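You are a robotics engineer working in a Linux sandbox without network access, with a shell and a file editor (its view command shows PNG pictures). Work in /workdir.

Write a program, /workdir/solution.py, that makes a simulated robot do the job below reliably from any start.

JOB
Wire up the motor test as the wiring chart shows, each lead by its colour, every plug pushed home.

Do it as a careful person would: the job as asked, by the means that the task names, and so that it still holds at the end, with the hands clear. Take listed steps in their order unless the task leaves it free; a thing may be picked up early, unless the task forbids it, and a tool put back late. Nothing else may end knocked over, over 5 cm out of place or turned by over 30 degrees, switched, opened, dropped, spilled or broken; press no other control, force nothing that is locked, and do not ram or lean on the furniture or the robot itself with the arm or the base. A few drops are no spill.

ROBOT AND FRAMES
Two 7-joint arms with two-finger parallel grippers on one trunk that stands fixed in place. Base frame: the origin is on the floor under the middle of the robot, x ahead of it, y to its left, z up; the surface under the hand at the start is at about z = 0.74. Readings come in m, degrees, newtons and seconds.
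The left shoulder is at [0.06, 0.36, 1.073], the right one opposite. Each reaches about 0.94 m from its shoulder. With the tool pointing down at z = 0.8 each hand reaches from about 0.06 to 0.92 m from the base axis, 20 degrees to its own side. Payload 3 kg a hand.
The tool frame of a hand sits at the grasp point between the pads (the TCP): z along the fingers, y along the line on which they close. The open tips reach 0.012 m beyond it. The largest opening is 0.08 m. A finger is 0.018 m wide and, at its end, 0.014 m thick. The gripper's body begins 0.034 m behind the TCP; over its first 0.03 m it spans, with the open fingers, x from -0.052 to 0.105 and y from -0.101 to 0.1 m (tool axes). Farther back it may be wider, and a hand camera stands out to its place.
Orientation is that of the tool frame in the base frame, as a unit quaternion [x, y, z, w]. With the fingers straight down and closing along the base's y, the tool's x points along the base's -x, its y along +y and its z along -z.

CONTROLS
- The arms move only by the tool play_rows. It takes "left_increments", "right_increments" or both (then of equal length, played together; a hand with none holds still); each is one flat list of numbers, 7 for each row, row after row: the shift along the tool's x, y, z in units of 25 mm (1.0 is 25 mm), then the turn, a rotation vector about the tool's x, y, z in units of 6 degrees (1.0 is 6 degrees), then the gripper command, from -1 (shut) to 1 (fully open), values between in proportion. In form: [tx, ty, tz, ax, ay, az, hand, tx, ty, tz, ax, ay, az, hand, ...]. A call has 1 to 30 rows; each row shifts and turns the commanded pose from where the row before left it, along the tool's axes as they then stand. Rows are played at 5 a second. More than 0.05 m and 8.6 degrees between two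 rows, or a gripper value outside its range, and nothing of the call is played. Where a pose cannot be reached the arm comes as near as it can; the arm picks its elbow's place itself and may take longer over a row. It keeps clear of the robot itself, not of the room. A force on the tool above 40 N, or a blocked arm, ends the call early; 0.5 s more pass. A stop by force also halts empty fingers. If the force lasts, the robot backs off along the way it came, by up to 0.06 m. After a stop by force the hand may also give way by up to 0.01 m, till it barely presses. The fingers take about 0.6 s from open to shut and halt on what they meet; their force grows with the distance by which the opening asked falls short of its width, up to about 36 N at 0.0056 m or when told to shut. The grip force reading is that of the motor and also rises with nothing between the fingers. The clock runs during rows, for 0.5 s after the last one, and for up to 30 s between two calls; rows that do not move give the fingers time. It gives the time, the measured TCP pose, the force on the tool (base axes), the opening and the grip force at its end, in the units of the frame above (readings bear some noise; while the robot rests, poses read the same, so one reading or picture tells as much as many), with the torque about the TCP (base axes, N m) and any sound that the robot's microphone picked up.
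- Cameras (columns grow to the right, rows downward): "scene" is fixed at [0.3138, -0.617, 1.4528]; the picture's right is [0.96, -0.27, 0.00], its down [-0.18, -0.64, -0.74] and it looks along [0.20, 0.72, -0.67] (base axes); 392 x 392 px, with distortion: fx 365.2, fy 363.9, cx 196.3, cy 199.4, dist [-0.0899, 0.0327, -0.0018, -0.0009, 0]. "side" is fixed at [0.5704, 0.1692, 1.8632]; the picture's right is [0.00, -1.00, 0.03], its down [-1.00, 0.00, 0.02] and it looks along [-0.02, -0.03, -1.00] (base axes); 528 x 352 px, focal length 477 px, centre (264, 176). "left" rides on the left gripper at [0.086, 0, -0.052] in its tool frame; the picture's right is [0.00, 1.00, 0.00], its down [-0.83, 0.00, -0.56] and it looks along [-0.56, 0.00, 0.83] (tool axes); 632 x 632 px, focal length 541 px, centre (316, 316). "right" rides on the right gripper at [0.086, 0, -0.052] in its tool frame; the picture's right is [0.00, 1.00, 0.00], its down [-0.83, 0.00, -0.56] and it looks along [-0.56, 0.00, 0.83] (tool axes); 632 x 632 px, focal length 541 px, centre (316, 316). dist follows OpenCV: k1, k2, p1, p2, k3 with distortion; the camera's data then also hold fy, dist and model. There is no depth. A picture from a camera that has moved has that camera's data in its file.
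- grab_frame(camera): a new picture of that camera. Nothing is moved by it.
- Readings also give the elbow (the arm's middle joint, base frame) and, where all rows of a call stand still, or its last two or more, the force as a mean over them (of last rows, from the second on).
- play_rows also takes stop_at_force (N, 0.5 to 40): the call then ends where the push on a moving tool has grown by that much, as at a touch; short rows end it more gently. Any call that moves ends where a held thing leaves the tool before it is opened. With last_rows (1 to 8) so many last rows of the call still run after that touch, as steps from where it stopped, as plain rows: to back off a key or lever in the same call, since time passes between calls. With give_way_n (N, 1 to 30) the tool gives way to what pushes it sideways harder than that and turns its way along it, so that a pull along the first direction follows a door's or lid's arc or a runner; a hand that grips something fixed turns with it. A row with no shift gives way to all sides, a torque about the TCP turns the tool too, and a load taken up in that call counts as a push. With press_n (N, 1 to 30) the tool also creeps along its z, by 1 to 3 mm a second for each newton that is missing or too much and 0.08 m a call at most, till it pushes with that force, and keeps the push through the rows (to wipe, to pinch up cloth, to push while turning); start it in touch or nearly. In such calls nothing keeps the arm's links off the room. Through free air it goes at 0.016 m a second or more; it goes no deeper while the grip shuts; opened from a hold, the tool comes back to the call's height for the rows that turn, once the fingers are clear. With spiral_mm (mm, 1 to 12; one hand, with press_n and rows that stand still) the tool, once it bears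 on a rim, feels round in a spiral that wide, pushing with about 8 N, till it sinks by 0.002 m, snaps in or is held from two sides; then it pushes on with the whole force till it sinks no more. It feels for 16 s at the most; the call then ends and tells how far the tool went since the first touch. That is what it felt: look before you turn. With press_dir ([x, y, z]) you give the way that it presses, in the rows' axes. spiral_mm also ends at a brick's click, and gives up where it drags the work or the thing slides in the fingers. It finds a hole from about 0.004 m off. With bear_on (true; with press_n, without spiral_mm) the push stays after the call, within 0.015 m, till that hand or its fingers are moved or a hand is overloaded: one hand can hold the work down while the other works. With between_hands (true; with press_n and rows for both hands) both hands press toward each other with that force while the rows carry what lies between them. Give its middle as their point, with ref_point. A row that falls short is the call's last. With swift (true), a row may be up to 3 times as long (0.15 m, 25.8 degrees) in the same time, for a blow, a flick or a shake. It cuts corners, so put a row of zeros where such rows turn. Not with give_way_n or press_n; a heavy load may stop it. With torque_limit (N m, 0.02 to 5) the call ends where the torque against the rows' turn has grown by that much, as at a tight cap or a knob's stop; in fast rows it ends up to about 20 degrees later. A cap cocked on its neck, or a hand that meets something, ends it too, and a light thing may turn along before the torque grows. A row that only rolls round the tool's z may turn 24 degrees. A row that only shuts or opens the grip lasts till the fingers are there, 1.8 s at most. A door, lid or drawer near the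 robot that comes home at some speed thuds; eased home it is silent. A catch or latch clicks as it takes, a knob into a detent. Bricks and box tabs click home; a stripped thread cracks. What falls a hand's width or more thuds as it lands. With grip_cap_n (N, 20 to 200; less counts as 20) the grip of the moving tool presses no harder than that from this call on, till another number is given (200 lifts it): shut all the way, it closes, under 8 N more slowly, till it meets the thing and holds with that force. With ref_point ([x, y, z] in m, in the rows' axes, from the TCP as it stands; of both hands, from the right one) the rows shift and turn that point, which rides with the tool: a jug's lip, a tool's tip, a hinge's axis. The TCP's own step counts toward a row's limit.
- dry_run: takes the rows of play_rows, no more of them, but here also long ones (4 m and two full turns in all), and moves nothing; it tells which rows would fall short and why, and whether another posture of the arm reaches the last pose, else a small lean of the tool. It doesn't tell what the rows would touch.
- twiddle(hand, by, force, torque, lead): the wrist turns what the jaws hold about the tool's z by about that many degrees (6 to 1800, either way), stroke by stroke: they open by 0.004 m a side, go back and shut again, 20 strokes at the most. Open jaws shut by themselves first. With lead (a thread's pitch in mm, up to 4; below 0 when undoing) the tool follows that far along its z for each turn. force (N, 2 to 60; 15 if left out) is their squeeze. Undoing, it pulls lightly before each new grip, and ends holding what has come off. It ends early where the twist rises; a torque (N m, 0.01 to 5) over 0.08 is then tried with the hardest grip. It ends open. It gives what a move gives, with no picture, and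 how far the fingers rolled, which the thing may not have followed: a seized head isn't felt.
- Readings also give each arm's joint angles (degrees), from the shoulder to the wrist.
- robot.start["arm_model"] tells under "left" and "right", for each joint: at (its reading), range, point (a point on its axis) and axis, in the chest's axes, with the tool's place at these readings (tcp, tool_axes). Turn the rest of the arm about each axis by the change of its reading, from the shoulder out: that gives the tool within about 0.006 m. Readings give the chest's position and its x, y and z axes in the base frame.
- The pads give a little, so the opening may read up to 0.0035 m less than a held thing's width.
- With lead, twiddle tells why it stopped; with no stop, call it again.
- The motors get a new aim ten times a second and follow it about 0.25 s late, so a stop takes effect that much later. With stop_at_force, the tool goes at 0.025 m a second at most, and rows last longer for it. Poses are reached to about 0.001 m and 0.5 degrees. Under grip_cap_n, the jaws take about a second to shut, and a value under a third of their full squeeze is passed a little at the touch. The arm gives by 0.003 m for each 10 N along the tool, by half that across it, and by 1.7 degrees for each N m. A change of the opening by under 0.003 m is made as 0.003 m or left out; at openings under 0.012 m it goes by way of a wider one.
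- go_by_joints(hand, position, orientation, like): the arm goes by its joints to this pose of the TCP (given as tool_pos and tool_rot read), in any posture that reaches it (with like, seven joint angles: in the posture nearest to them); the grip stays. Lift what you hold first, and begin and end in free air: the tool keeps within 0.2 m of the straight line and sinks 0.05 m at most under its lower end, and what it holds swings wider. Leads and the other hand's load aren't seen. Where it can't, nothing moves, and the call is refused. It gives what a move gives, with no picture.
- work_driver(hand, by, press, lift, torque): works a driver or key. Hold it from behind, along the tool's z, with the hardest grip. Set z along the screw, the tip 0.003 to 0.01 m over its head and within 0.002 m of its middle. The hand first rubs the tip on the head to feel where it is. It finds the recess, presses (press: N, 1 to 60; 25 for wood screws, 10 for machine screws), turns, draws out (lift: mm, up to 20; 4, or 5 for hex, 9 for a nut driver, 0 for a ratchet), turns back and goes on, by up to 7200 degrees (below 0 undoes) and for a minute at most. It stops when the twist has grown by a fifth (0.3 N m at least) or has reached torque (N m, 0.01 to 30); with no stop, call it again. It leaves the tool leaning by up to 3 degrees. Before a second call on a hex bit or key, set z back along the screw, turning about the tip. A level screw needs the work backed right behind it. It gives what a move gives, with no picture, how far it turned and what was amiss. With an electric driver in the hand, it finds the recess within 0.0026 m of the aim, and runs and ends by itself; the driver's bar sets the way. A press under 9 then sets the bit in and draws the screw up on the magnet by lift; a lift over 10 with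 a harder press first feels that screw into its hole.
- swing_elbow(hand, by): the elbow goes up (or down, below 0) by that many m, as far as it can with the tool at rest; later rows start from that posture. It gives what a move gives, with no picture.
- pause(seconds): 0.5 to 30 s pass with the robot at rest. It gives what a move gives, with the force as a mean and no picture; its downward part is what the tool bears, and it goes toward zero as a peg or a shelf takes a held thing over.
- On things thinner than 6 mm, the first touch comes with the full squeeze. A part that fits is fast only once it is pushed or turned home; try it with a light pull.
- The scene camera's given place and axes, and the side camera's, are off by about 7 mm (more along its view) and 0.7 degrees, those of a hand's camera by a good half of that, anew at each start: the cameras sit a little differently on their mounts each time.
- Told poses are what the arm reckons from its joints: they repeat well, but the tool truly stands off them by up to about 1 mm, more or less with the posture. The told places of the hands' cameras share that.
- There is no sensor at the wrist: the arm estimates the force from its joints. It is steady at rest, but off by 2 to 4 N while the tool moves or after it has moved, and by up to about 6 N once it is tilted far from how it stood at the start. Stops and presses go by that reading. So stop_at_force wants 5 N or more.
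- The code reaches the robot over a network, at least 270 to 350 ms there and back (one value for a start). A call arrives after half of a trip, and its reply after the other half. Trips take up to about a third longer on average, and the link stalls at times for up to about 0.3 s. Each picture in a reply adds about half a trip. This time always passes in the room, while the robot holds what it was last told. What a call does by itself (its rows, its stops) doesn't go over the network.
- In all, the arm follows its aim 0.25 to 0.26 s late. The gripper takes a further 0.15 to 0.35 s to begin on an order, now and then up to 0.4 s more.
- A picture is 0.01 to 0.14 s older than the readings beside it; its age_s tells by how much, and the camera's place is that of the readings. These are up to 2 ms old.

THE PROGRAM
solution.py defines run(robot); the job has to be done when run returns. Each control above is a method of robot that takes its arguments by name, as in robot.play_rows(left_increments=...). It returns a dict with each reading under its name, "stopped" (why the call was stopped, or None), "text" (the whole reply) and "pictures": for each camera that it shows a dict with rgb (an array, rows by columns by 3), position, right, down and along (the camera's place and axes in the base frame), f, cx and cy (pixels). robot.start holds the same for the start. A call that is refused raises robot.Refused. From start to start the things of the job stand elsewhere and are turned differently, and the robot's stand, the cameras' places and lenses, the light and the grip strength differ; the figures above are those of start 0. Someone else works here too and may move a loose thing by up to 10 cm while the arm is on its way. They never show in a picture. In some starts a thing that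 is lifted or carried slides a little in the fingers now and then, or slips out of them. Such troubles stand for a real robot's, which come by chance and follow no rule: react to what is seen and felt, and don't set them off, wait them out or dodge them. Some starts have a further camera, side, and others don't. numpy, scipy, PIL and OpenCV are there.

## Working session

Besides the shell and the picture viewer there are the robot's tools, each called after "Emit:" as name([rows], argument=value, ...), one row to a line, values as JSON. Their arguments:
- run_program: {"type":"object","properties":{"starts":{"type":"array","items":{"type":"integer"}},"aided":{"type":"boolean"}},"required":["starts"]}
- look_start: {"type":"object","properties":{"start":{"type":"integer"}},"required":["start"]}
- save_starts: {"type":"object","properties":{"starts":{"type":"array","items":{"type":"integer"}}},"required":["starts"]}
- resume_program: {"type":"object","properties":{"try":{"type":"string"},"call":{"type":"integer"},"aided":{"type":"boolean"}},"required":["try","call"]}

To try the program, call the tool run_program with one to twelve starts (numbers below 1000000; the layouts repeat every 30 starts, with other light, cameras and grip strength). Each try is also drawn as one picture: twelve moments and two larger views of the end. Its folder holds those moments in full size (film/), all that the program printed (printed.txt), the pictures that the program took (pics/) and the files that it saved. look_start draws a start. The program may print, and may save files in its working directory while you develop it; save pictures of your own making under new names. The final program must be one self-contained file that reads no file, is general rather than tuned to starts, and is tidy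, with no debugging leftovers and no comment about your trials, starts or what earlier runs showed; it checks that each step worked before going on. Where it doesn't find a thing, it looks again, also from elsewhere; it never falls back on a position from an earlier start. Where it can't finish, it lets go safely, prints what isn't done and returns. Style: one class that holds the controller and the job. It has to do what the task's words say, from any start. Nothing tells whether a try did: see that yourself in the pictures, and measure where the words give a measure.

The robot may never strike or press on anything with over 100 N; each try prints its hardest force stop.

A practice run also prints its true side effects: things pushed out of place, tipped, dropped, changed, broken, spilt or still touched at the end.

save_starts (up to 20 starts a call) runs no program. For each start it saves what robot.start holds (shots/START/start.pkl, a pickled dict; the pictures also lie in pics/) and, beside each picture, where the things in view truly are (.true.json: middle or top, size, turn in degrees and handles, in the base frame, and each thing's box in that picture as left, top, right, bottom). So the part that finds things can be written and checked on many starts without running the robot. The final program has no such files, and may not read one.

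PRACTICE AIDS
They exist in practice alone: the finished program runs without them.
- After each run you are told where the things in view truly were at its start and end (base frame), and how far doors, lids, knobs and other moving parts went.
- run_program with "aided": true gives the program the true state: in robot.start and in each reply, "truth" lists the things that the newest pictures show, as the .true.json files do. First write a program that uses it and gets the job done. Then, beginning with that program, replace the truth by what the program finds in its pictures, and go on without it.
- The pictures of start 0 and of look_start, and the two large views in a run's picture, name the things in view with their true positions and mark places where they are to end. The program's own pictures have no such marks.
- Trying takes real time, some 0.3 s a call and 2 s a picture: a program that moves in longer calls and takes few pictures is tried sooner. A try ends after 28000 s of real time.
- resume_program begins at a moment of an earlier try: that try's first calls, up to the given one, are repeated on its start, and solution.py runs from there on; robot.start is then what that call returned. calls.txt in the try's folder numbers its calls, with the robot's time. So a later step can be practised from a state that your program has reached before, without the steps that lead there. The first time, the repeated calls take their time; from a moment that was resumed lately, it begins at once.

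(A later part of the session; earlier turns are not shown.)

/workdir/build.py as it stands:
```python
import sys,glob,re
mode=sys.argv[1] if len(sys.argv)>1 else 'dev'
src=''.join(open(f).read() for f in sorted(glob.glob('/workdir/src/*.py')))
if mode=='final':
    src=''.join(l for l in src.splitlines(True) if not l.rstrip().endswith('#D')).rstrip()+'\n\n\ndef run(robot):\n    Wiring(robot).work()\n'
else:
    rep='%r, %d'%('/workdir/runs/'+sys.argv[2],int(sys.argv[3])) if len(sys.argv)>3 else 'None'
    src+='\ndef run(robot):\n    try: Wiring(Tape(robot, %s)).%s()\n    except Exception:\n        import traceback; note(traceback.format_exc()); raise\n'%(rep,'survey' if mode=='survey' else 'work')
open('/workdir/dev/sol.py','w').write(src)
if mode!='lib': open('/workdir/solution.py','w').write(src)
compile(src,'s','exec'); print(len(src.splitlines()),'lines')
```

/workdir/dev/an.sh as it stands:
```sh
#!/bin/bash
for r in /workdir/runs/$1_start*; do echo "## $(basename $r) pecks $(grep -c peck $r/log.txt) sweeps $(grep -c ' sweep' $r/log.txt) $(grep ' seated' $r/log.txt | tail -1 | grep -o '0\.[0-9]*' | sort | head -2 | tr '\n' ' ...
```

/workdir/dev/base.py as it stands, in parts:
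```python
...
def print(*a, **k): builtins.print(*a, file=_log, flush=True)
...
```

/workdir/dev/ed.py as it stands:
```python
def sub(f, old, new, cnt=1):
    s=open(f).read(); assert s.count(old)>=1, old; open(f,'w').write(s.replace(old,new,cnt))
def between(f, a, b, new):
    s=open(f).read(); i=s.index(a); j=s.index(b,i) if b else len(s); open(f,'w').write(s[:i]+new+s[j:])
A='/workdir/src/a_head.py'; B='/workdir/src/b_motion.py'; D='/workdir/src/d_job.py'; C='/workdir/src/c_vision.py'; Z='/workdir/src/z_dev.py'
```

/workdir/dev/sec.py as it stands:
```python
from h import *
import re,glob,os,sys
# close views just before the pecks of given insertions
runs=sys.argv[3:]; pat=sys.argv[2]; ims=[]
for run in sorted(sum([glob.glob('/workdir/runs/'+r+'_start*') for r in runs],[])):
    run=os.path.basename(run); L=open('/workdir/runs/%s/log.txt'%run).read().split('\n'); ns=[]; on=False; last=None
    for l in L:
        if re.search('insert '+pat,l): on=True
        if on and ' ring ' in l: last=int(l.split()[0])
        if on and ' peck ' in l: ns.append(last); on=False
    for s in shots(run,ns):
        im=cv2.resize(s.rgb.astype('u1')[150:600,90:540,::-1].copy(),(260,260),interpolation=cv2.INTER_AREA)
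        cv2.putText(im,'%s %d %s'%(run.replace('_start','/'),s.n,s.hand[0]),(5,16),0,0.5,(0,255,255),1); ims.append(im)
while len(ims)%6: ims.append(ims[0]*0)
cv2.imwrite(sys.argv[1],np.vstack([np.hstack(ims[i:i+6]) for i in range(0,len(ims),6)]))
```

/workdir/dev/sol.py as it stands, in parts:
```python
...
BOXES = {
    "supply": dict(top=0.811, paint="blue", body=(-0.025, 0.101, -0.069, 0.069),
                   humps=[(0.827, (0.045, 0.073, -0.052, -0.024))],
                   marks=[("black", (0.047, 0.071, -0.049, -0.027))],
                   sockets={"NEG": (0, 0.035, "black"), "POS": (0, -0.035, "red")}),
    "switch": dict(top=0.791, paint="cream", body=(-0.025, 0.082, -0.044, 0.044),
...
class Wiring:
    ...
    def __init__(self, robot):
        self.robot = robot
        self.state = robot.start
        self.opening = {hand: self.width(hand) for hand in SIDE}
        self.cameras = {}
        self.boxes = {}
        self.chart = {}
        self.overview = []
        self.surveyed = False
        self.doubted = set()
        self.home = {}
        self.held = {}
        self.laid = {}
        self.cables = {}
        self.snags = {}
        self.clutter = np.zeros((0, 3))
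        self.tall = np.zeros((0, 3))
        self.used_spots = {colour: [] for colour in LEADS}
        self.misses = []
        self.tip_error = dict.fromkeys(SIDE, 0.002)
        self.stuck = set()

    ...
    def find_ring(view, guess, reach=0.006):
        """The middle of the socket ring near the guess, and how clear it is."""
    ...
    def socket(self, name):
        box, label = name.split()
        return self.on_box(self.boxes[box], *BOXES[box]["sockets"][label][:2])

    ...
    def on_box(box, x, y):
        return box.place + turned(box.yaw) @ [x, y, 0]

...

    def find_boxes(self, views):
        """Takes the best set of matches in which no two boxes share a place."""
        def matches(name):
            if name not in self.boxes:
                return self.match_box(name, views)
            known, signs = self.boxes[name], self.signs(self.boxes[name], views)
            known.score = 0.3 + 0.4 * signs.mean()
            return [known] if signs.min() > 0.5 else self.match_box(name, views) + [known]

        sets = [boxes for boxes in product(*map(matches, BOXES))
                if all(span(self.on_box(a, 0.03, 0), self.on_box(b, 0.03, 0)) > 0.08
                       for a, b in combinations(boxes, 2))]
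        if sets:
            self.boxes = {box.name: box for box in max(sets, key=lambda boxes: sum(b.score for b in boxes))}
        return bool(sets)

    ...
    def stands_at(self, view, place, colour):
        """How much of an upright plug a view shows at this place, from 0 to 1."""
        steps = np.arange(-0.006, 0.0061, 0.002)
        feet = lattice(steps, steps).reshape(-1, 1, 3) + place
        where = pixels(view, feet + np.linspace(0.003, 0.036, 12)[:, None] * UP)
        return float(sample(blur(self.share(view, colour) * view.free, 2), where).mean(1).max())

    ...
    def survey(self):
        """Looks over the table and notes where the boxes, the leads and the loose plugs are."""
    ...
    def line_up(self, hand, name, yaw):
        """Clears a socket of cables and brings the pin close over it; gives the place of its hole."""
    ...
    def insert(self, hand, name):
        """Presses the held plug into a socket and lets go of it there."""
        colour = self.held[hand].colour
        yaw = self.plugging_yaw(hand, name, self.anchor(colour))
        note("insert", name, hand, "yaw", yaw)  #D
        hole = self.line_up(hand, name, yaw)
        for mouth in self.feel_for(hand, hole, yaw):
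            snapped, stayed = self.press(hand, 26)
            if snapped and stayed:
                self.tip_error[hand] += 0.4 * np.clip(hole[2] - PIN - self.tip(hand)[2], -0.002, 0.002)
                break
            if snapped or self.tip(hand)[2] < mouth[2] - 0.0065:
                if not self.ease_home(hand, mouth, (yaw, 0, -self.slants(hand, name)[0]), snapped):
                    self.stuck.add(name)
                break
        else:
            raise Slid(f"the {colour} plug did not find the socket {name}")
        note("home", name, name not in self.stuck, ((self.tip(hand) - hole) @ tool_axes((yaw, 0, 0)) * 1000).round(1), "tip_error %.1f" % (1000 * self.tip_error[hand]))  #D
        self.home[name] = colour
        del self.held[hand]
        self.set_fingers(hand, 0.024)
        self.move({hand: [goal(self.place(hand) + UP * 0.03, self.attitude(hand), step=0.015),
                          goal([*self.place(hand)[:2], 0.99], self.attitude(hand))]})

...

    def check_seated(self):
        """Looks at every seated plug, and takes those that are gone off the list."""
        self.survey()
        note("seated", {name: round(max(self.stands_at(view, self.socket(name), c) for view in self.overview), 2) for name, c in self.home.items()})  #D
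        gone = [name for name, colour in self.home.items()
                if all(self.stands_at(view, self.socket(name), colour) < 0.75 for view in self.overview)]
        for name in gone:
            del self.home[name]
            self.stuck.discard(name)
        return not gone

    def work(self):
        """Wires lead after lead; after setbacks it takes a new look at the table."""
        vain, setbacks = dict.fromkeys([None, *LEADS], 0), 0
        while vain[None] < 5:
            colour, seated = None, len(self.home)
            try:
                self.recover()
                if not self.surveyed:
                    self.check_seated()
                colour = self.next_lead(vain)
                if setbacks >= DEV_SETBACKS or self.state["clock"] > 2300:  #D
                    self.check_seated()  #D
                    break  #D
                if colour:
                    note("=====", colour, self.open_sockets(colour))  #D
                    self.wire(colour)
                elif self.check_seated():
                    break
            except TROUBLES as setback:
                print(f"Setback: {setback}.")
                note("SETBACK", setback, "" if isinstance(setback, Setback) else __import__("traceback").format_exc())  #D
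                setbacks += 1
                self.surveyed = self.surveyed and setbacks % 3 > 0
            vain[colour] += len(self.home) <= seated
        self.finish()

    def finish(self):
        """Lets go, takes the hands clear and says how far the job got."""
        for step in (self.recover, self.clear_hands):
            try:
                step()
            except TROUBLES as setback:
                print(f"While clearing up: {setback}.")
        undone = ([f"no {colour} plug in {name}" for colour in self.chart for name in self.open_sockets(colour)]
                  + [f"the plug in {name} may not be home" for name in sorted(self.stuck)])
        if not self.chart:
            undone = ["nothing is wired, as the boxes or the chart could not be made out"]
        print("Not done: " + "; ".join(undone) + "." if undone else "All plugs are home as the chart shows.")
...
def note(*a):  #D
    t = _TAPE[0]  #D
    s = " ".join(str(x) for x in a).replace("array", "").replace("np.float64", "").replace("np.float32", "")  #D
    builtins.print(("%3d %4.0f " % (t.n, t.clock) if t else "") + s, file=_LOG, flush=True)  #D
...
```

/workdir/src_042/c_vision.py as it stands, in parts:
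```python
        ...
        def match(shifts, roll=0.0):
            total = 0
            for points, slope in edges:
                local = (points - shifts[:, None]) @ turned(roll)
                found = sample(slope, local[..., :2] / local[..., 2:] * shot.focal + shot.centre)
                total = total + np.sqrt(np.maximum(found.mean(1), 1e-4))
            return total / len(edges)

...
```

View /workdir/v/a.png

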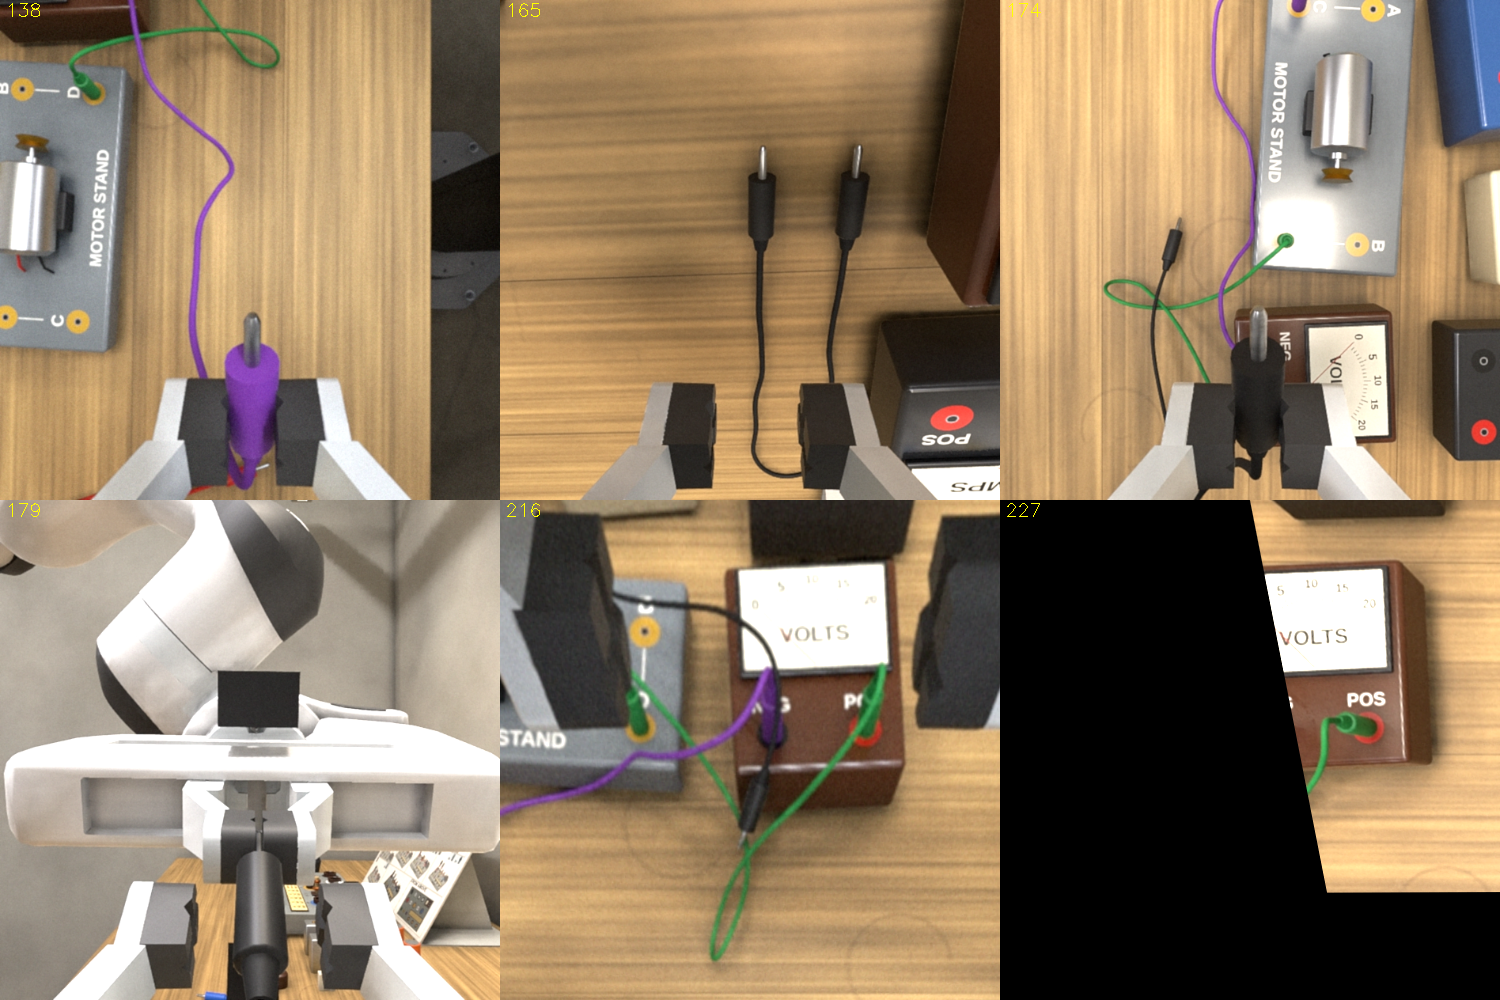

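```bash
cd /workdir && sed -n '/def match_box/,/def signs/p' src/c_vision.py; grep -h " box " runs/0[34]*_start*/log.txt | python3 -c "
import sys,re,collections
D=collections.defaultdict(list)
for l in sys.stdin:
    m=re.match(r'\s*(\d+)\s+\d+ box (\w+) \[\(\(\[.*?\]\), (-?\d+), \((-?[\d.]+)\)',l)
    if m: D[m[2],int(m[1])<20].append((int(m[3]),float(m[4])))
import numpy as np
for k in sorted(D): a=np.array(D[k]); print(k,len(a),'yaw',np.percentile(a[:,0],[0,5,50,95,100]),'score',np.percentile(a[:,1],[0,5,50]).round(2))
"; dev/an.sh 042 120 | grep -v "^ *[0-9]* *[0-9]* SETBACK the green\|no green" | awk '/^## 042_start8[69]/{skip=1;next} /^##/{skip=0} !skip' | head -70; grep -c UNHOOK runs/042*/log.txt
```

```text
    def match_box(self, name, views):
        """Matches a painted plan of the box to the views, then sets it by its socket rings."""
        model, pitch = BOXES[name], 0.002
        x0, x1, y0, y1 = model["body"]
        rim = 0.02 if name == "stand" else -0.004
        plan = lattice(np.arange(x0 - rim, x1 + rim + pitch, pitch), np.arange(y0 - rim, y1 + rim + pitch, pitch))
        weights = np.float32([1, 1, 0.02 if name == "stand" else 0.08])
        tone = {key: np.float32([a, b, np.log(c)]) * weights for key, (a, b, c) in PAINTS.items()}
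        painted = np.where(within(plan, (x0 - 0.004, x1, y0, y1))[..., None], tone[model["paint"]], tone["wood"])
        for paint, area in model["marks"]:
            painted[within(plan, area)] = tone[paint]
        for x, y, paint in model["sockets"].values():
            painted[np.linalg.norm(plan - [x, y, 0], axis=2) < 0.0095] = tone[paint]
        painted = blur(painted, 0.8)

        steps, middle = np.arange(-0.44, 0.44, pitch), np.array([0.63, 0.05, model["top"]])
        mosaic, cover = 0, 1e-6
        for view in views:
            where = pixels(view, lattice(steps, steps) + middle)
            glare = sample(blur(view.tones[..., 2], 5), where)
            weight = 1e4 * (sample(view.free, where) * np.exp(
                -((where - view.centre) ** 2).sum(2) / 250 ** 2 - 6 * glare))[..., None]
            tones = view.tones * weights
            for colour in set(self.laid) - {"black", "red", model["paint"]}:
                dyed = (blur(self.share(view, colour), 1.5) > 0.15).astype("u1")
                tones[cv2.morphologyEx(dyed, cv2.MORPH_TOPHAT, np.ones((23, 23))) > 0] = tone[model["paint"]]
            mosaic, cover = mosaic + weight * sample(blur(tones, 1.5), where), cover + weight
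        mosaic, guesses = (mosaic / cover).astype("f4"), []
        known = self.boxes.get(name)
        for yaw in np.arange(-180, 180, 4) + known.yaw if known else range(-36, 37, 3):
            image = sample(mosaic, ((lattice(steps, steps) @ turned(yaw).T)[..., 1::-1] - steps[0]) / pitch)
            score = cv2.matchTemplate(image, painted, cv2.TM_CCOEFF_NORMED)
            mean = cv2.boxFilter(image[..., :2], -1, plan.shape[1::-1], anchor=(0, 0))
            score -= 3 * np.linalg.norm(mean - painted[..., :2].mean((0, 1)), axis=2)[:len(score), :score.shape[1]]
            for i, j in peaks(score, 3, 15):
                place = middle + turned(yaw) @ ([steps[i], steps[j], 0] - plan[0, 0])
                moved = span(place, known.place) + abs(yaw - known.yaw) / 1000 if known else 0
                if within(place, WORKTOP):
                    guesses.append(Thing(name=name, place=place, yaw=yaw, score=score[i, j] - 0.5 * moved))
        rivals = []
        for guess in sorted(guesses, key=lambda g: -g.score):
            if len(rivals) < 3 and all(span(guess.place, rival.place) > 0.03 for rival in rivals):
                rivals.append(guess)
        for rival in rivals:
            self.set_by_rings(rival, views)
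            rival.score += 0.4 * np.mean(self.signs(rival, views))
        note("box", name, [(r.place[:2].round(3), round(r.yaw), round(r.score, 2)) for r in rivals])  #D
        return [rival for rival in rivals if rival.score > 0.5]

    def signs(self, box, views):
('ammeter', False) 62 yaw [-10.  -8.   0.   8.  23.] score [1.02 1.16 1.19]
('ammeter', True) 81 yaw [-11.  -8.   0.   8.  10.] score [1.17 1.17 1.22]
('stand', False) 10 yaw [-177.   -175.65   -2.5    25.35   42.  ] score [0.47 0.5  0.95]
('stand', True) 81 yaw [-7. -6. -1.  4.  6.] score [0.86 0.87 1.02]
('supply', False) 7 yaw [11.  11.6 16.  22.9 25. ] score [0.53 0.56 0.85]
('supply', True) 81 yaw [-10.  -6.   0.   9.  11.] score [0.63 0.75 0.87]
('switch', True) 81 yaw [-7. -5.  0. 11. 11.] score [1.19 1.26 1.3 ]
('voltmeter', False) 10 yaw [-19.  -15.4  -2.    9.8  17. ] score [0.33 0.38 0.58]
('voltmeter', True) 81 yaw [-14. -12.  -1.  10.  12.] score [1.11 1.12 1.22]
## 042_start100 pecks 29 sweeps 0 0.92 0.92 
 23   67 outward {'voltmeter', 'stand'} 9 [ 0.611  -0.1469  0.773 ] 0.85
## 042_start103 pecks 30 sweeps 0 0.91 0.92 
 21   64 outward {'stand', 'supply'} 9 [0.7673 0.2474 0.811 ] 0.85
218  497 outward {'voltmeter'} 9 [ 0.6081 -0.2704  0.791 ] 0.85
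## 042_start105 pecks 34 sweeps 0 0.91 0.92 
 21   58 outward {'supply'} 9 [0.7721 0.1817 0.811 ] 0.85
## 042_start106 pecks 24 sweeps 1 0.94 0.95 
 23   73 outward {'stand'} 9 [ 0.5167 -0.1691  0.773 ] 0.85
 70  188 outward {'supply'} 9 [0.6837 0.1877 0.811 ] 0.85
378  833 SWING REFUSED right [ 0.5414 -0.0849  1.073 ] [180.1245   0.       0.    ] it found no way there; nothing moved
400  875 STOP stopped in row 7 (left hand): the force on the tool changed by as much as was asked; the commanded pose no
403  880 SETBACK the red plug could not be lifted where it lay 
## 042_start108 pecks 32 sweeps 0 0.94 0.94 
 21   65 outward {'stand', 'supply'} 9 [0.7184 0.284  0.811 ] 0.85
 81  218 SWING REFUSED right [ 0.4746 -0.1363  0.9675] [180.      0.     -0.059] it found no way there; nothing moved
103  264 STOP stopped in row 7 (right hand): the force on the tool changed by as much as was asked; the commanded pose n
111  276 grasp green right [ 0.4094 -0.0895  0.7551] [-58.   6.   0.] RUNUP [ 0.3881 -0.0557  0.755 ] cost 12.6 score 0.
489 1061 STOP stopped in row 15 (right hand): the force on the tool changed by as much as was asked; the commanded pose 
## 042_start83 pecks 25 sweeps 4 0.93 0.95 
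 19   62 STOP stopped in row 7 (left hand): the force on the tool changed by as much as was asked; the commanded pose no
 21   65 outward {'stand', 'supply'} 9 [0.6925 0.2904 0.811 ] 0.85
216  492 outward {'ammeter', 'voltmeter'} 9 [ 0.6516 -0.223   0.791 ] 0.85
251  576 STOP stopped in row 14 (right hand): the force on the tool changed by as much as was asked; the commanded pose 
349  782 STOP stopped in row 7 (left hand): the force on the tool changed by as much as was asked; the commanded pose no
353  789 STOP stopped in row 6 (left hand): the force on the tool changed by as much as was asked; the commanded pose no
438  962 rise 0.30 SPRANG None
443  970 press 30 False [0.6304 0.14   0.7936] F [ 0.  -5.9 29.4] w 0.0114
## 042_start84 pecks 29 sweeps 0 0.94 0.95 
 19   62 STOP stopped in row 7 (left hand): the force on the tool changed by as much as was asked; the commanded pose no
182  406 SWING REFUSED left [0.5424 0.2486 0.969 ] [-154.8655    0.        0.0755] it found no way there; nothing moved
191  424 rise 0.90 SPRANG None
196  432 press 30 False [0.5419 0.2487 0.761 ] F [-0.2  3.3 30.9] w 0.0109
197  434 rise 0.40 SPRANG None
202  441 press 30 False [0.542  0.2486 0.7587] F [-2.2  2.8 31.2] w 0.0109
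## 042_start85 pecks 30 sweeps 0 0.9 0.93 
123  275 press 26 False [ 0.5735 -0.1387  0.782 ] F [-3.2 -2.  27.4] w 0.011
129  284 press 30 True [ 0.5758 -0.139   0.7773] F [-1.1  1.1 29.8] w 0.0112
175  380 outward {'voltmeter'} 9 [ 0.645  -0.2666  0.791 ] 0.85
429  939 STOP stopped in row 15 (right hand): the force on the tool changed by as much as was asked; the commanded pose 
## 042_start87 pecks 27 sweeps 0 0.89 0.92 
 21   59 outward {'supply', 'stand'} 9 [0.8224 0.3936 0.811 ] 0.85
## 042_start88 pecks 28 sweeps 3 0.95 0.95 
 21   61 outward {'stand'} 9 [0.5697 0.2892 0.773 ] 0.85
169  386 STOP stopped in row 5 (right hand): the force on the tool changed by as much as was asked; the commanded pose n
177  402 STOP stopped in row 8 (right hand): the force on the tool changed by as much as was asked; the commanded pose n
185  415 press 26 False [ 0.507  -0.0627  0.7793] F [ 1.3 -2.6 25.2] w 0.0106
186  417 rise 0.40 SPRANG None
191  424 press 30 True [ 0.5081 -0.0624  0.7759] F [ 0.2 -0.7 29.4] w 0.0113
199  441 grasp purple right [ 0.4063 -0.1632  0.7645] [60.  0.  0.] TOW [ 0.3663 -0.2325  0.7525] cost 17.3 score 0.93 [
205  455 SETBACK the purple plug could not be lifted where it lay 
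415  898 grasp red left [0.4786 0.3661 0.755 ] [-10.   0.   0.] RUNUP [0.4392 0.3727 0.7555] cost 4.1 score 0.96 [0.4786
runs/042_start100/log.txt:1
runs/042_start103/log.txt:0
runs/042_start105/log.txt:0
runs/042_start106/log.txt:1
runs/042_start108/log.txt:0
runs/042_start83/log.txt:0
runs/042_start84/log.txt:0
runs/042_start85/log.txt:0
runs/042_start86/log.txt:0
runs/042_start87/log.txt:0
runs/042_start88/log.txt:1
runs/042_start89/log.txt:0
```

```bash
cd /workdir/dev && python3 sec.py ../v/a.png "(stand [C] |voltmeter POS|switch OUT|switch IN)" 042 && python3 -c "
import cv2; im=cv2.imread('../v/a.png'); cv2.imwrite('../v/a.png',cv2.resize(im,None,fx=0.75,fy=0.75,interpolation=cv2.INTER_AREA))"
```

```text
(no output)
```

View /workdir/v/a.png

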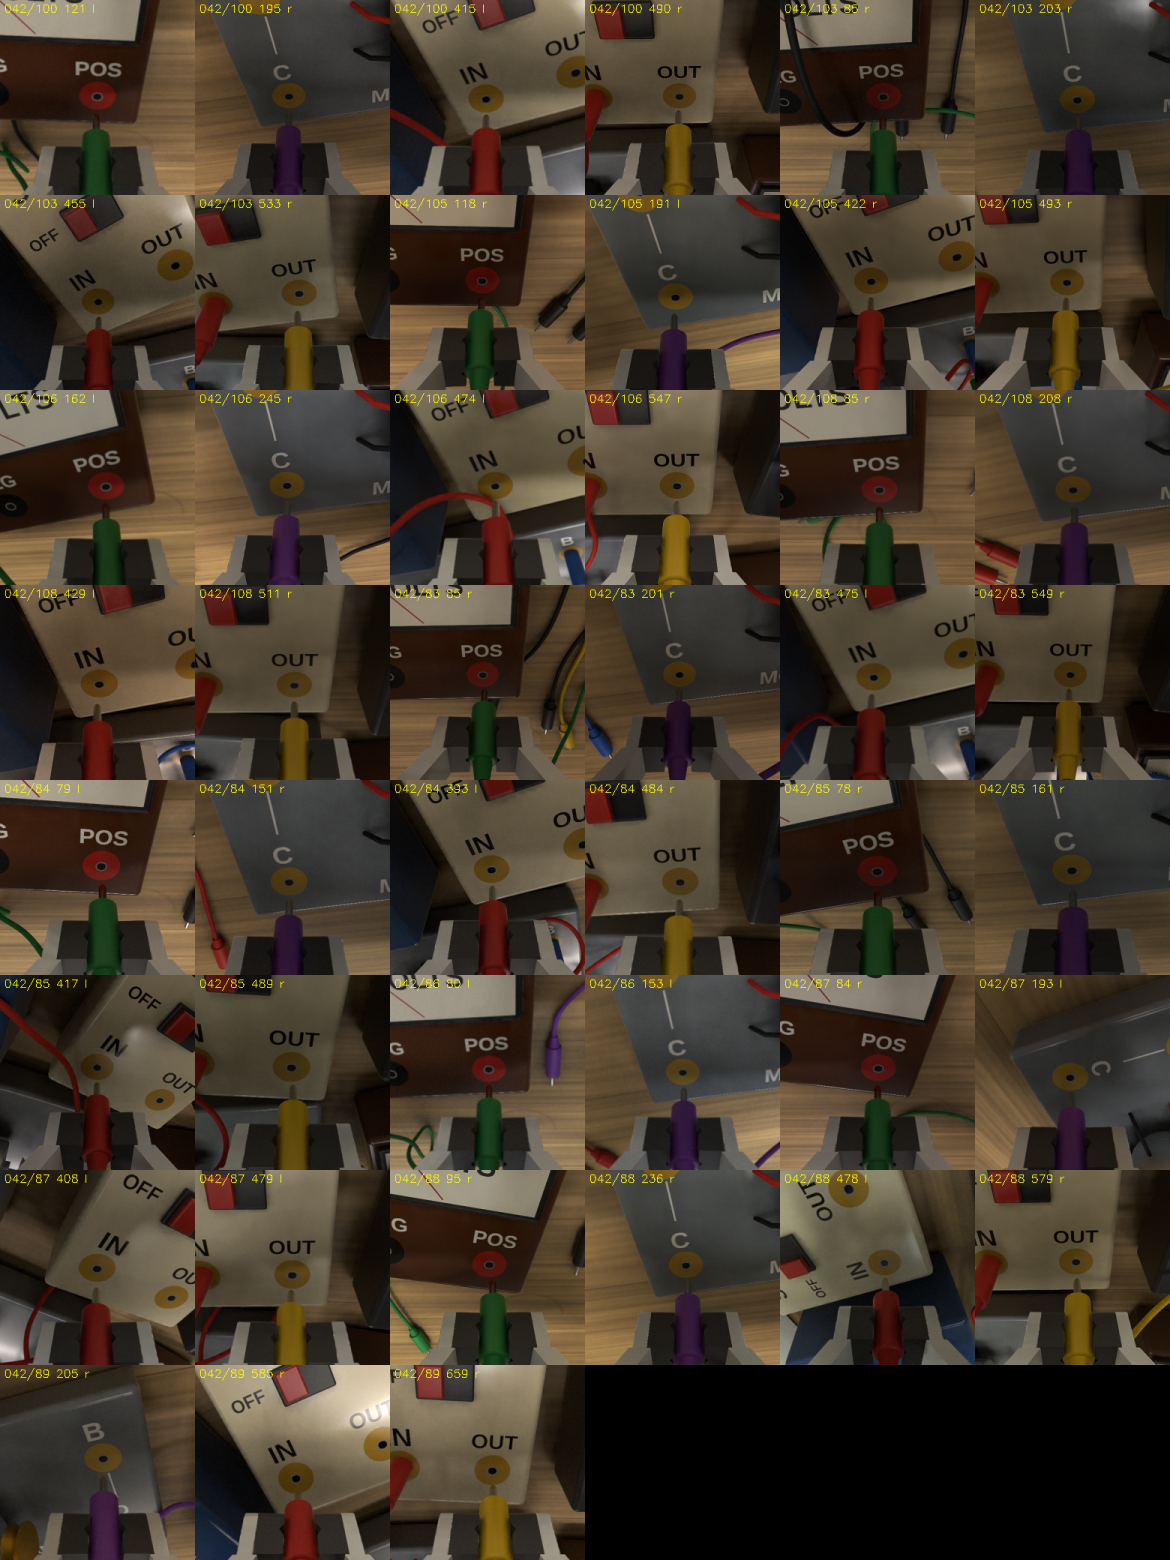

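```bash
cd /workdir/runs && for r in 100 106 88; do echo "## $r"; grep -B9 -A14 UNHOOK 042_start$r/log.txt | grep "insert\|crossing\|UNHOOK\|swing\|SWING\|press" | cut -c1-130; done; echo; for a in "106 378" "108 81" "84 182"; do set -- $a; echo "## $1"; awk -v n=$2 '$1>=n-1 && $1<=n+2' 042_start$1/log.txt | cut -c1-170; done; grep -c "SWING REF" 0[34]*/log.txt | grep -v ":0"; grep "crossing" 042_start106/log.txt | awk '$1>460 && $1<480'
```

```text
## 100
366  796 insert supply POS left yaw -179.96007038573646
367  802    swing left [0.7184 0.0793 0.9684] [-180.    0.    0.] [  19   36    5   82   -4   62 -155] None
371  806    crossing 0.87
371  806 UNHOOK
373  811    swing left [0.62  0.3   1.046] [-180.    0.    0.] [   4    4    2  117    0   59 -174] None
374  814    swing left [0.7184 0.0793 0.9684] [-180.    0.    0.] [  20   36    4   83   -3   62 -155] None
378  819    crossing 0.00
382  826 press 26 True [0.7208 0.0802 0.7968] F [-1.9  1.1 26.5] w 0.0112
## 106
201  468    crossing 0.84
201  468 UNHOOK
203  472    swing right [ 0.4194 -0.3811  1.0454] [180.   0.   0.] [   8  -32  -11  154   -7   59 -178] None
204  475    swing right [ 0.4074 -0.1701  0.9683] [180.   0.   0.] [  51  -18  -23  154  -10   44 -144] None
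208  479    crossing 0.66
## 88
 83  205 insert voltmeter POS right yaw 180.0
 84  212    swing right [ 0.4965 -0.1156  0.9677] [180.   0.   1.] [  39    0  -10  135    0   44 -150] None
 88  216    crossing 0.96
 88  216 UNHOOK
 90  222    swing right [0.36  0.08  1.046] [180.   0.   0.] [  48   -1    8  124    0   57 -124] None
 91  224    swing right [ 0.4965 -0.1156  0.9677] [180.   0.   1.] [  34    0   -4  136   -1   44 -150] None
 95  230    crossing 0.00

## 106
377  833    move right [ 0.4401 -0.1449  1.017 ] [-45.   0.   0.] err [0.4 0.4 0.4] F [-1.3  0.5  0.2] w 0.0112 q [ 128   59 -109  139   56   78   32]
377  833    move left [0.42 0.48 1.1 ] [-90.   0.   0.] err [-0.2  0.1  0.3] F [-0.8 -0.5 -1. ] w 0.0264 q [ -15  -31   -3  145   -2   66 -107]
377  833 insert ammeter NEG right yaw 180.12450458482496
378  833 SWING REFUSED right [ 0.5414 -0.0849  1.073 ] [180.1245   0.       0.    ] it found no way there; nothing moved
379  839    swing right [ 0.6354 -0.1712  0.9686] [180.   0.   0.] [  16   16    2  113   -1   50 -161] None
380  840    move right [ 0.6354 -0.1712  0.8896] [180.   0.   0.] err [-0.3  0.5 -0.2] F [-1.   0.6  0.4] w 0.0112 q [  16   23    3  115   -2   41 -161]
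## 108
 80  218    move right [ 0.4501 -0.1302  1.0155] [-45.   0.   0.] err [ 0.2 -1.   0.6] F [ 2.9 -2.7  0.5] w 0.0112 q [ 127   55 -107  137   54   75   35]
 80  218    move left [0.42 0.48 1.1 ] [-90.   0.   0.] err [ 0.9  0.2 -0.4] F [-1.5 -0.3 -0.7] w 0.0263 q [ -14  -31   -4  145   -2   66 -107]
 80  218 insert voltmeter POS right yaw 180.0
 81  218 SWING REFUSED right [ 0.4746 -0.1363  0.9675] [180.      0.     -0.059] it found no way there; nothing moved
 82  225    move right [ 0.4746 -0.1363  0.8885] [180.   0.  -0.] err [-0.5  0.8 -1.6] F [ 2.4 -0.7  1.2] w 0.0112 q [  91   12  -60  142   20   34 -166]
 83  225 held score 3.18 sides 0.95 face 1.00 front [-0.5 -0.6 22.1] slant 1.5 TRUE []
 83  225 ring [-1.2  0.5  0. ] 0.43
## 84
181  406    move left [0.4816 0.2308 1.0185] [45.  0.  0.] err [ 0.3 -0.1  0.5] F [ 0.3 -0.2  0.5] w 0.0109 q [ 121   45 -110  140   46   68   28]
181  406    move right [ 0.42 -0.48  1.1 ] [90.  0.  0.] err [-0.3 -0.5 -0.1] F [0.4 2.1 0.7] w 0.0261 q [ -14  -31   -4  145   -2   66 -107]
181  406 insert stand A left yaw -154.86545077118956
182  406 SWING REFUSED left [0.5424 0.2486 0.969 ] [-154.8655    0.        0.0755] it found no way there; nothing moved
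183  412    move left [0.5424 0.2486 0.872 ] [-155.    0.    0.] err [ 0.7  0.1 -0.5] F [0.7 0.8 1.2] w 0.0105 q [  62   17  -47  138   22   33 -158]
184  412 held score 3.31 sides 0.20 face 0.97 front [-2.   0.2 22.9] slant 0.8 TRUE []
184  412 ring [-1.7 -1.5  0. ] 0.37
033_start20/log.txt:1
033_start25/log.txt:1
033_start27/log.txt:1
036_start2/log.txt:1
041_start79/log.txt:1
041_start81/log.txt:1
042_start106/log.txt:1
042_start108/log.txt:1
042_start84/log.txt:1
474 1016    crossing 0.00
```

```bash
cd /workdir/dev && python3 - <<'E'
from ed import *
sub(C,'np.arange(-180, 180, 4) + known.yaw if known','np.arange(-84, 85, 3) + known.yaw if known')
between(C,'    def signs(','    def find_boxes(','''    def signs(self, box, views):
        """How clearly the views show the ring, or the plug, of each socket of a box, from 0 to 1."""
        signs = []
        for label, (x, y, _) in BOXES[box.name]["sockets"].items():
            place, colour = self.on_box(box, x, y), self.plugged.get(f"{box.name} {label}")
            plug = max(self.stands_at(view, place, colour) for view in views) if colour else 0
            ring = max(self.find_ring(view, place)[1] for view in views)
            note("   signs", box.name, label, "plug %.2f ring %.2f" % (plug, ring)) if colour else 0  #D
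            signs.append(max((plug - 0.7) / 0.2, ring / 0.2 * (plug < 0.3)))
        return np.clip(signs, 0, 1)

''')
sub(B,'''        self.home = {}
''','''        self.plugged = {}
        self.home = {}
''')
sub(D,'''        self.home[name] = colour
''','''        self.home[name] = self.plugged[name] = colour
''')
between(D,'    def check_seated(','    def work(','''    def check_seated(self):
        """Looks which of the plugs that were put in still stand in their sockets; tells whether none is gone."""
        self.survey()
        note("seated", {name: round(max(self.stands_at(view, self.socket(name), c) for view in self.overview), 2) for name, c in self.plugged.items()})  #D
        before = set(self.home)
        self.home = {name: colour for name, colour in self.plugged.items()
                     if any(self.stands_at(view, self.socket(name), colour) > 0.75 for view in self.overview)}
        return before <= set(self.home)

''')
sub(D,'''        hole = self.line_up(hand, name, yaw)
''','''        hole = self.line_up(hand, name, yaw)
        self.stuck.discard(name)
''')
sub(D,'''for name in sorted(self.stuck)])''','''for name in self.home if name in self.stuck])''')
E
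cd /workdir && python3 build.py lib && cd dev && (timeout 500 python3 mem.py 042_start86 440 > /tmp/o86.txt 2>/tmp/e86.txt & timeout 500 python3 mem.py 042_start89 145 > /tmp/o89.txt 2>/tmp/e89.txt; wait); grep " box \|seated\|signs\|=====" /tmp/o86.txt | tail -42 | cut -c1-170; tail -2 /tmp/e86.txt; grep " box \|seated" /tmp/o89.txt | tail -4| cut -c1-170; tail -2 /tmp/e89.txt
```

```text
1842 lines
 12   15 box ammeter [(([ 0.731, -0.152]), 1, (1.17)), (([ 0.56 , -0.143]), 1, (0.85)), (([0.831, 0.014]), -36, (0.63))]
 12   15 box voltmeter [(([ 0.56 , -0.143]), 1, (1.17)), (([ 0.559, -0.112]), -21, (0.62)), (([ 0.559, -0.175]), 30, (0.6))]
 12   15 box stand [(([0.609, 0.061]), -2, (0.91)), (([0.599, 0.097]), 3, (0.44)), (([0.555, 0.066]), -3, (0.49))]
 15   41 seated {}
 15   41 ===== green ['stand D', 'voltmeter POS']
 50  123 ===== green ['voltmeter POS']
 88  206 ===== purple ['stand C', 'voltmeter NEG']
123  283 ===== purple ['stand C']
161  364 ===== black ['supply NEG', 'stand A']
208  464 ===== black ['supply NEG']
236  536 ===== black ['supply NEG']
248  569 ===== black ['supply NEG']
306  680 box ammeter [(([ 0.731, -0.152]), 1, (1.18)), (([ 0.706, -0.169]), 67, (0.68)), (([ 0.739, -0.121]), -23, (0.45))]
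306  680    signs voltmeter NEG plug 0.00 ring 0.05
306  680    signs voltmeter POS plug 0.00 ring 0.04
306  680    signs voltmeter NEG plug 0.96 ring 0.15
306  680    signs voltmeter POS plug 0.96 ring 0.15
306  680    signs voltmeter NEG plug 0.17 ring 0.08
306  680    signs voltmeter POS plug 0.35 ring 0.03
306  680    signs voltmeter NEG plug 0.00 ring 0.10
306  680    signs voltmeter POS plug 0.00 ring 0.04
306  680 box voltmeter [(([ 0.539, -0.121]), -11, (1.18)), (([ 0.55 , -0.091]), -35, (0.66)), (([ 0.536, -0.152]), 19, (0.72))]
306  680    signs stand A plug 0.99 ring 0.14
306  680    signs stand C plug 0.96 ring 0.11
306  680    signs stand D plug 0.97 ring 0.12
306  680 seated {'stand D': 0.97, 'voltmeter POS': 0.96, 'voltmeter NEG': 0.96, 'stand C': 0.96, 'stand A': 0.99}
306  680 ===== black ['supply NEG']
411  878 box ammeter [(([ 0.731, -0.153]), 0, (1.18)), (([ 0.705, -0.171]), 70, (0.67)), (([ 0.74, -0.12]), -23, (0.45))]
411  878    signs voltmeter NEG plug 0.72 ring 0.06
411  878    signs voltmeter POS plug 0.61 ring 0.06
411  878    signs voltmeter NEG plug 0.98 ring 0.11
411  878    signs voltmeter POS plug 0.96 ring 0.16
411  878    signs voltmeter NEG plug 0.23 ring 0.08
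411  878    signs voltmeter POS plug 0.55 ring 0.02
411  878    signs voltmeter NEG plug 0.00 ring 0.12
411  878    signs voltmeter POS plug 0.00 ring 0.04
411  878 box voltmeter [(([ 0.537, -0.109]), -17, (1.19)), (([ 0.55 , -0.078]), -41, (0.69)), (([ 0.531, -0.139]), 13, (0.71))]
411  878    signs stand A plug 0.98 ring 0.14
411  878    signs stand C plug 0.96 ring 0.10
411  878    signs stand D plug 0.97 ring 0.13
411  878 seated {'stand D': 0.97, 'voltmeter POS': 0.96, 'voltmeter NEG': 0.98, 'stand C': 0.96, 'stand A': 0.98}
411  878 ===== black ['supply NEG']
{'develop': 2.3, 'match_box': 20.3, 'occupied': 1.6, 'map_table': 2.7, 'read_chart': 0.2, 'find_plugs': 30.6, 'easiest': 5.2, 'free_spot': 0.2, 'find_held': 14.9, 'cable_over': 0.1} cpu 82.583478589 rss 246.03125
diverged/end at 413
 90  227 seated {}
139  348 box ammeter [(([ 0.805, -0.208]), 0, (1.15)), (([ 0.606, -0.216]), -3, (0.8)), (([ 0.816, -0.177]), -24, (0.43))]
139  348 box stand [(([ 0.664, -0.005]), 6, (0.95)), (([0.642, 0.029]), 9, (0.54)), (([ 0.659, -0.039]), 12, (0.36))]
139  348 seated {}
{'develop': 1.2, 'match_box': 23.8, 'occupied': 2.0, 'map_table': 3.8, 'read_chart': 0.2, 'find_plugs': 28.8, 'easiest': 6.8, 'free_spot': 0.1, 'find_held': 0.6} cpu 69.399904245 rss 238.3515625
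diverged/end at 143
```

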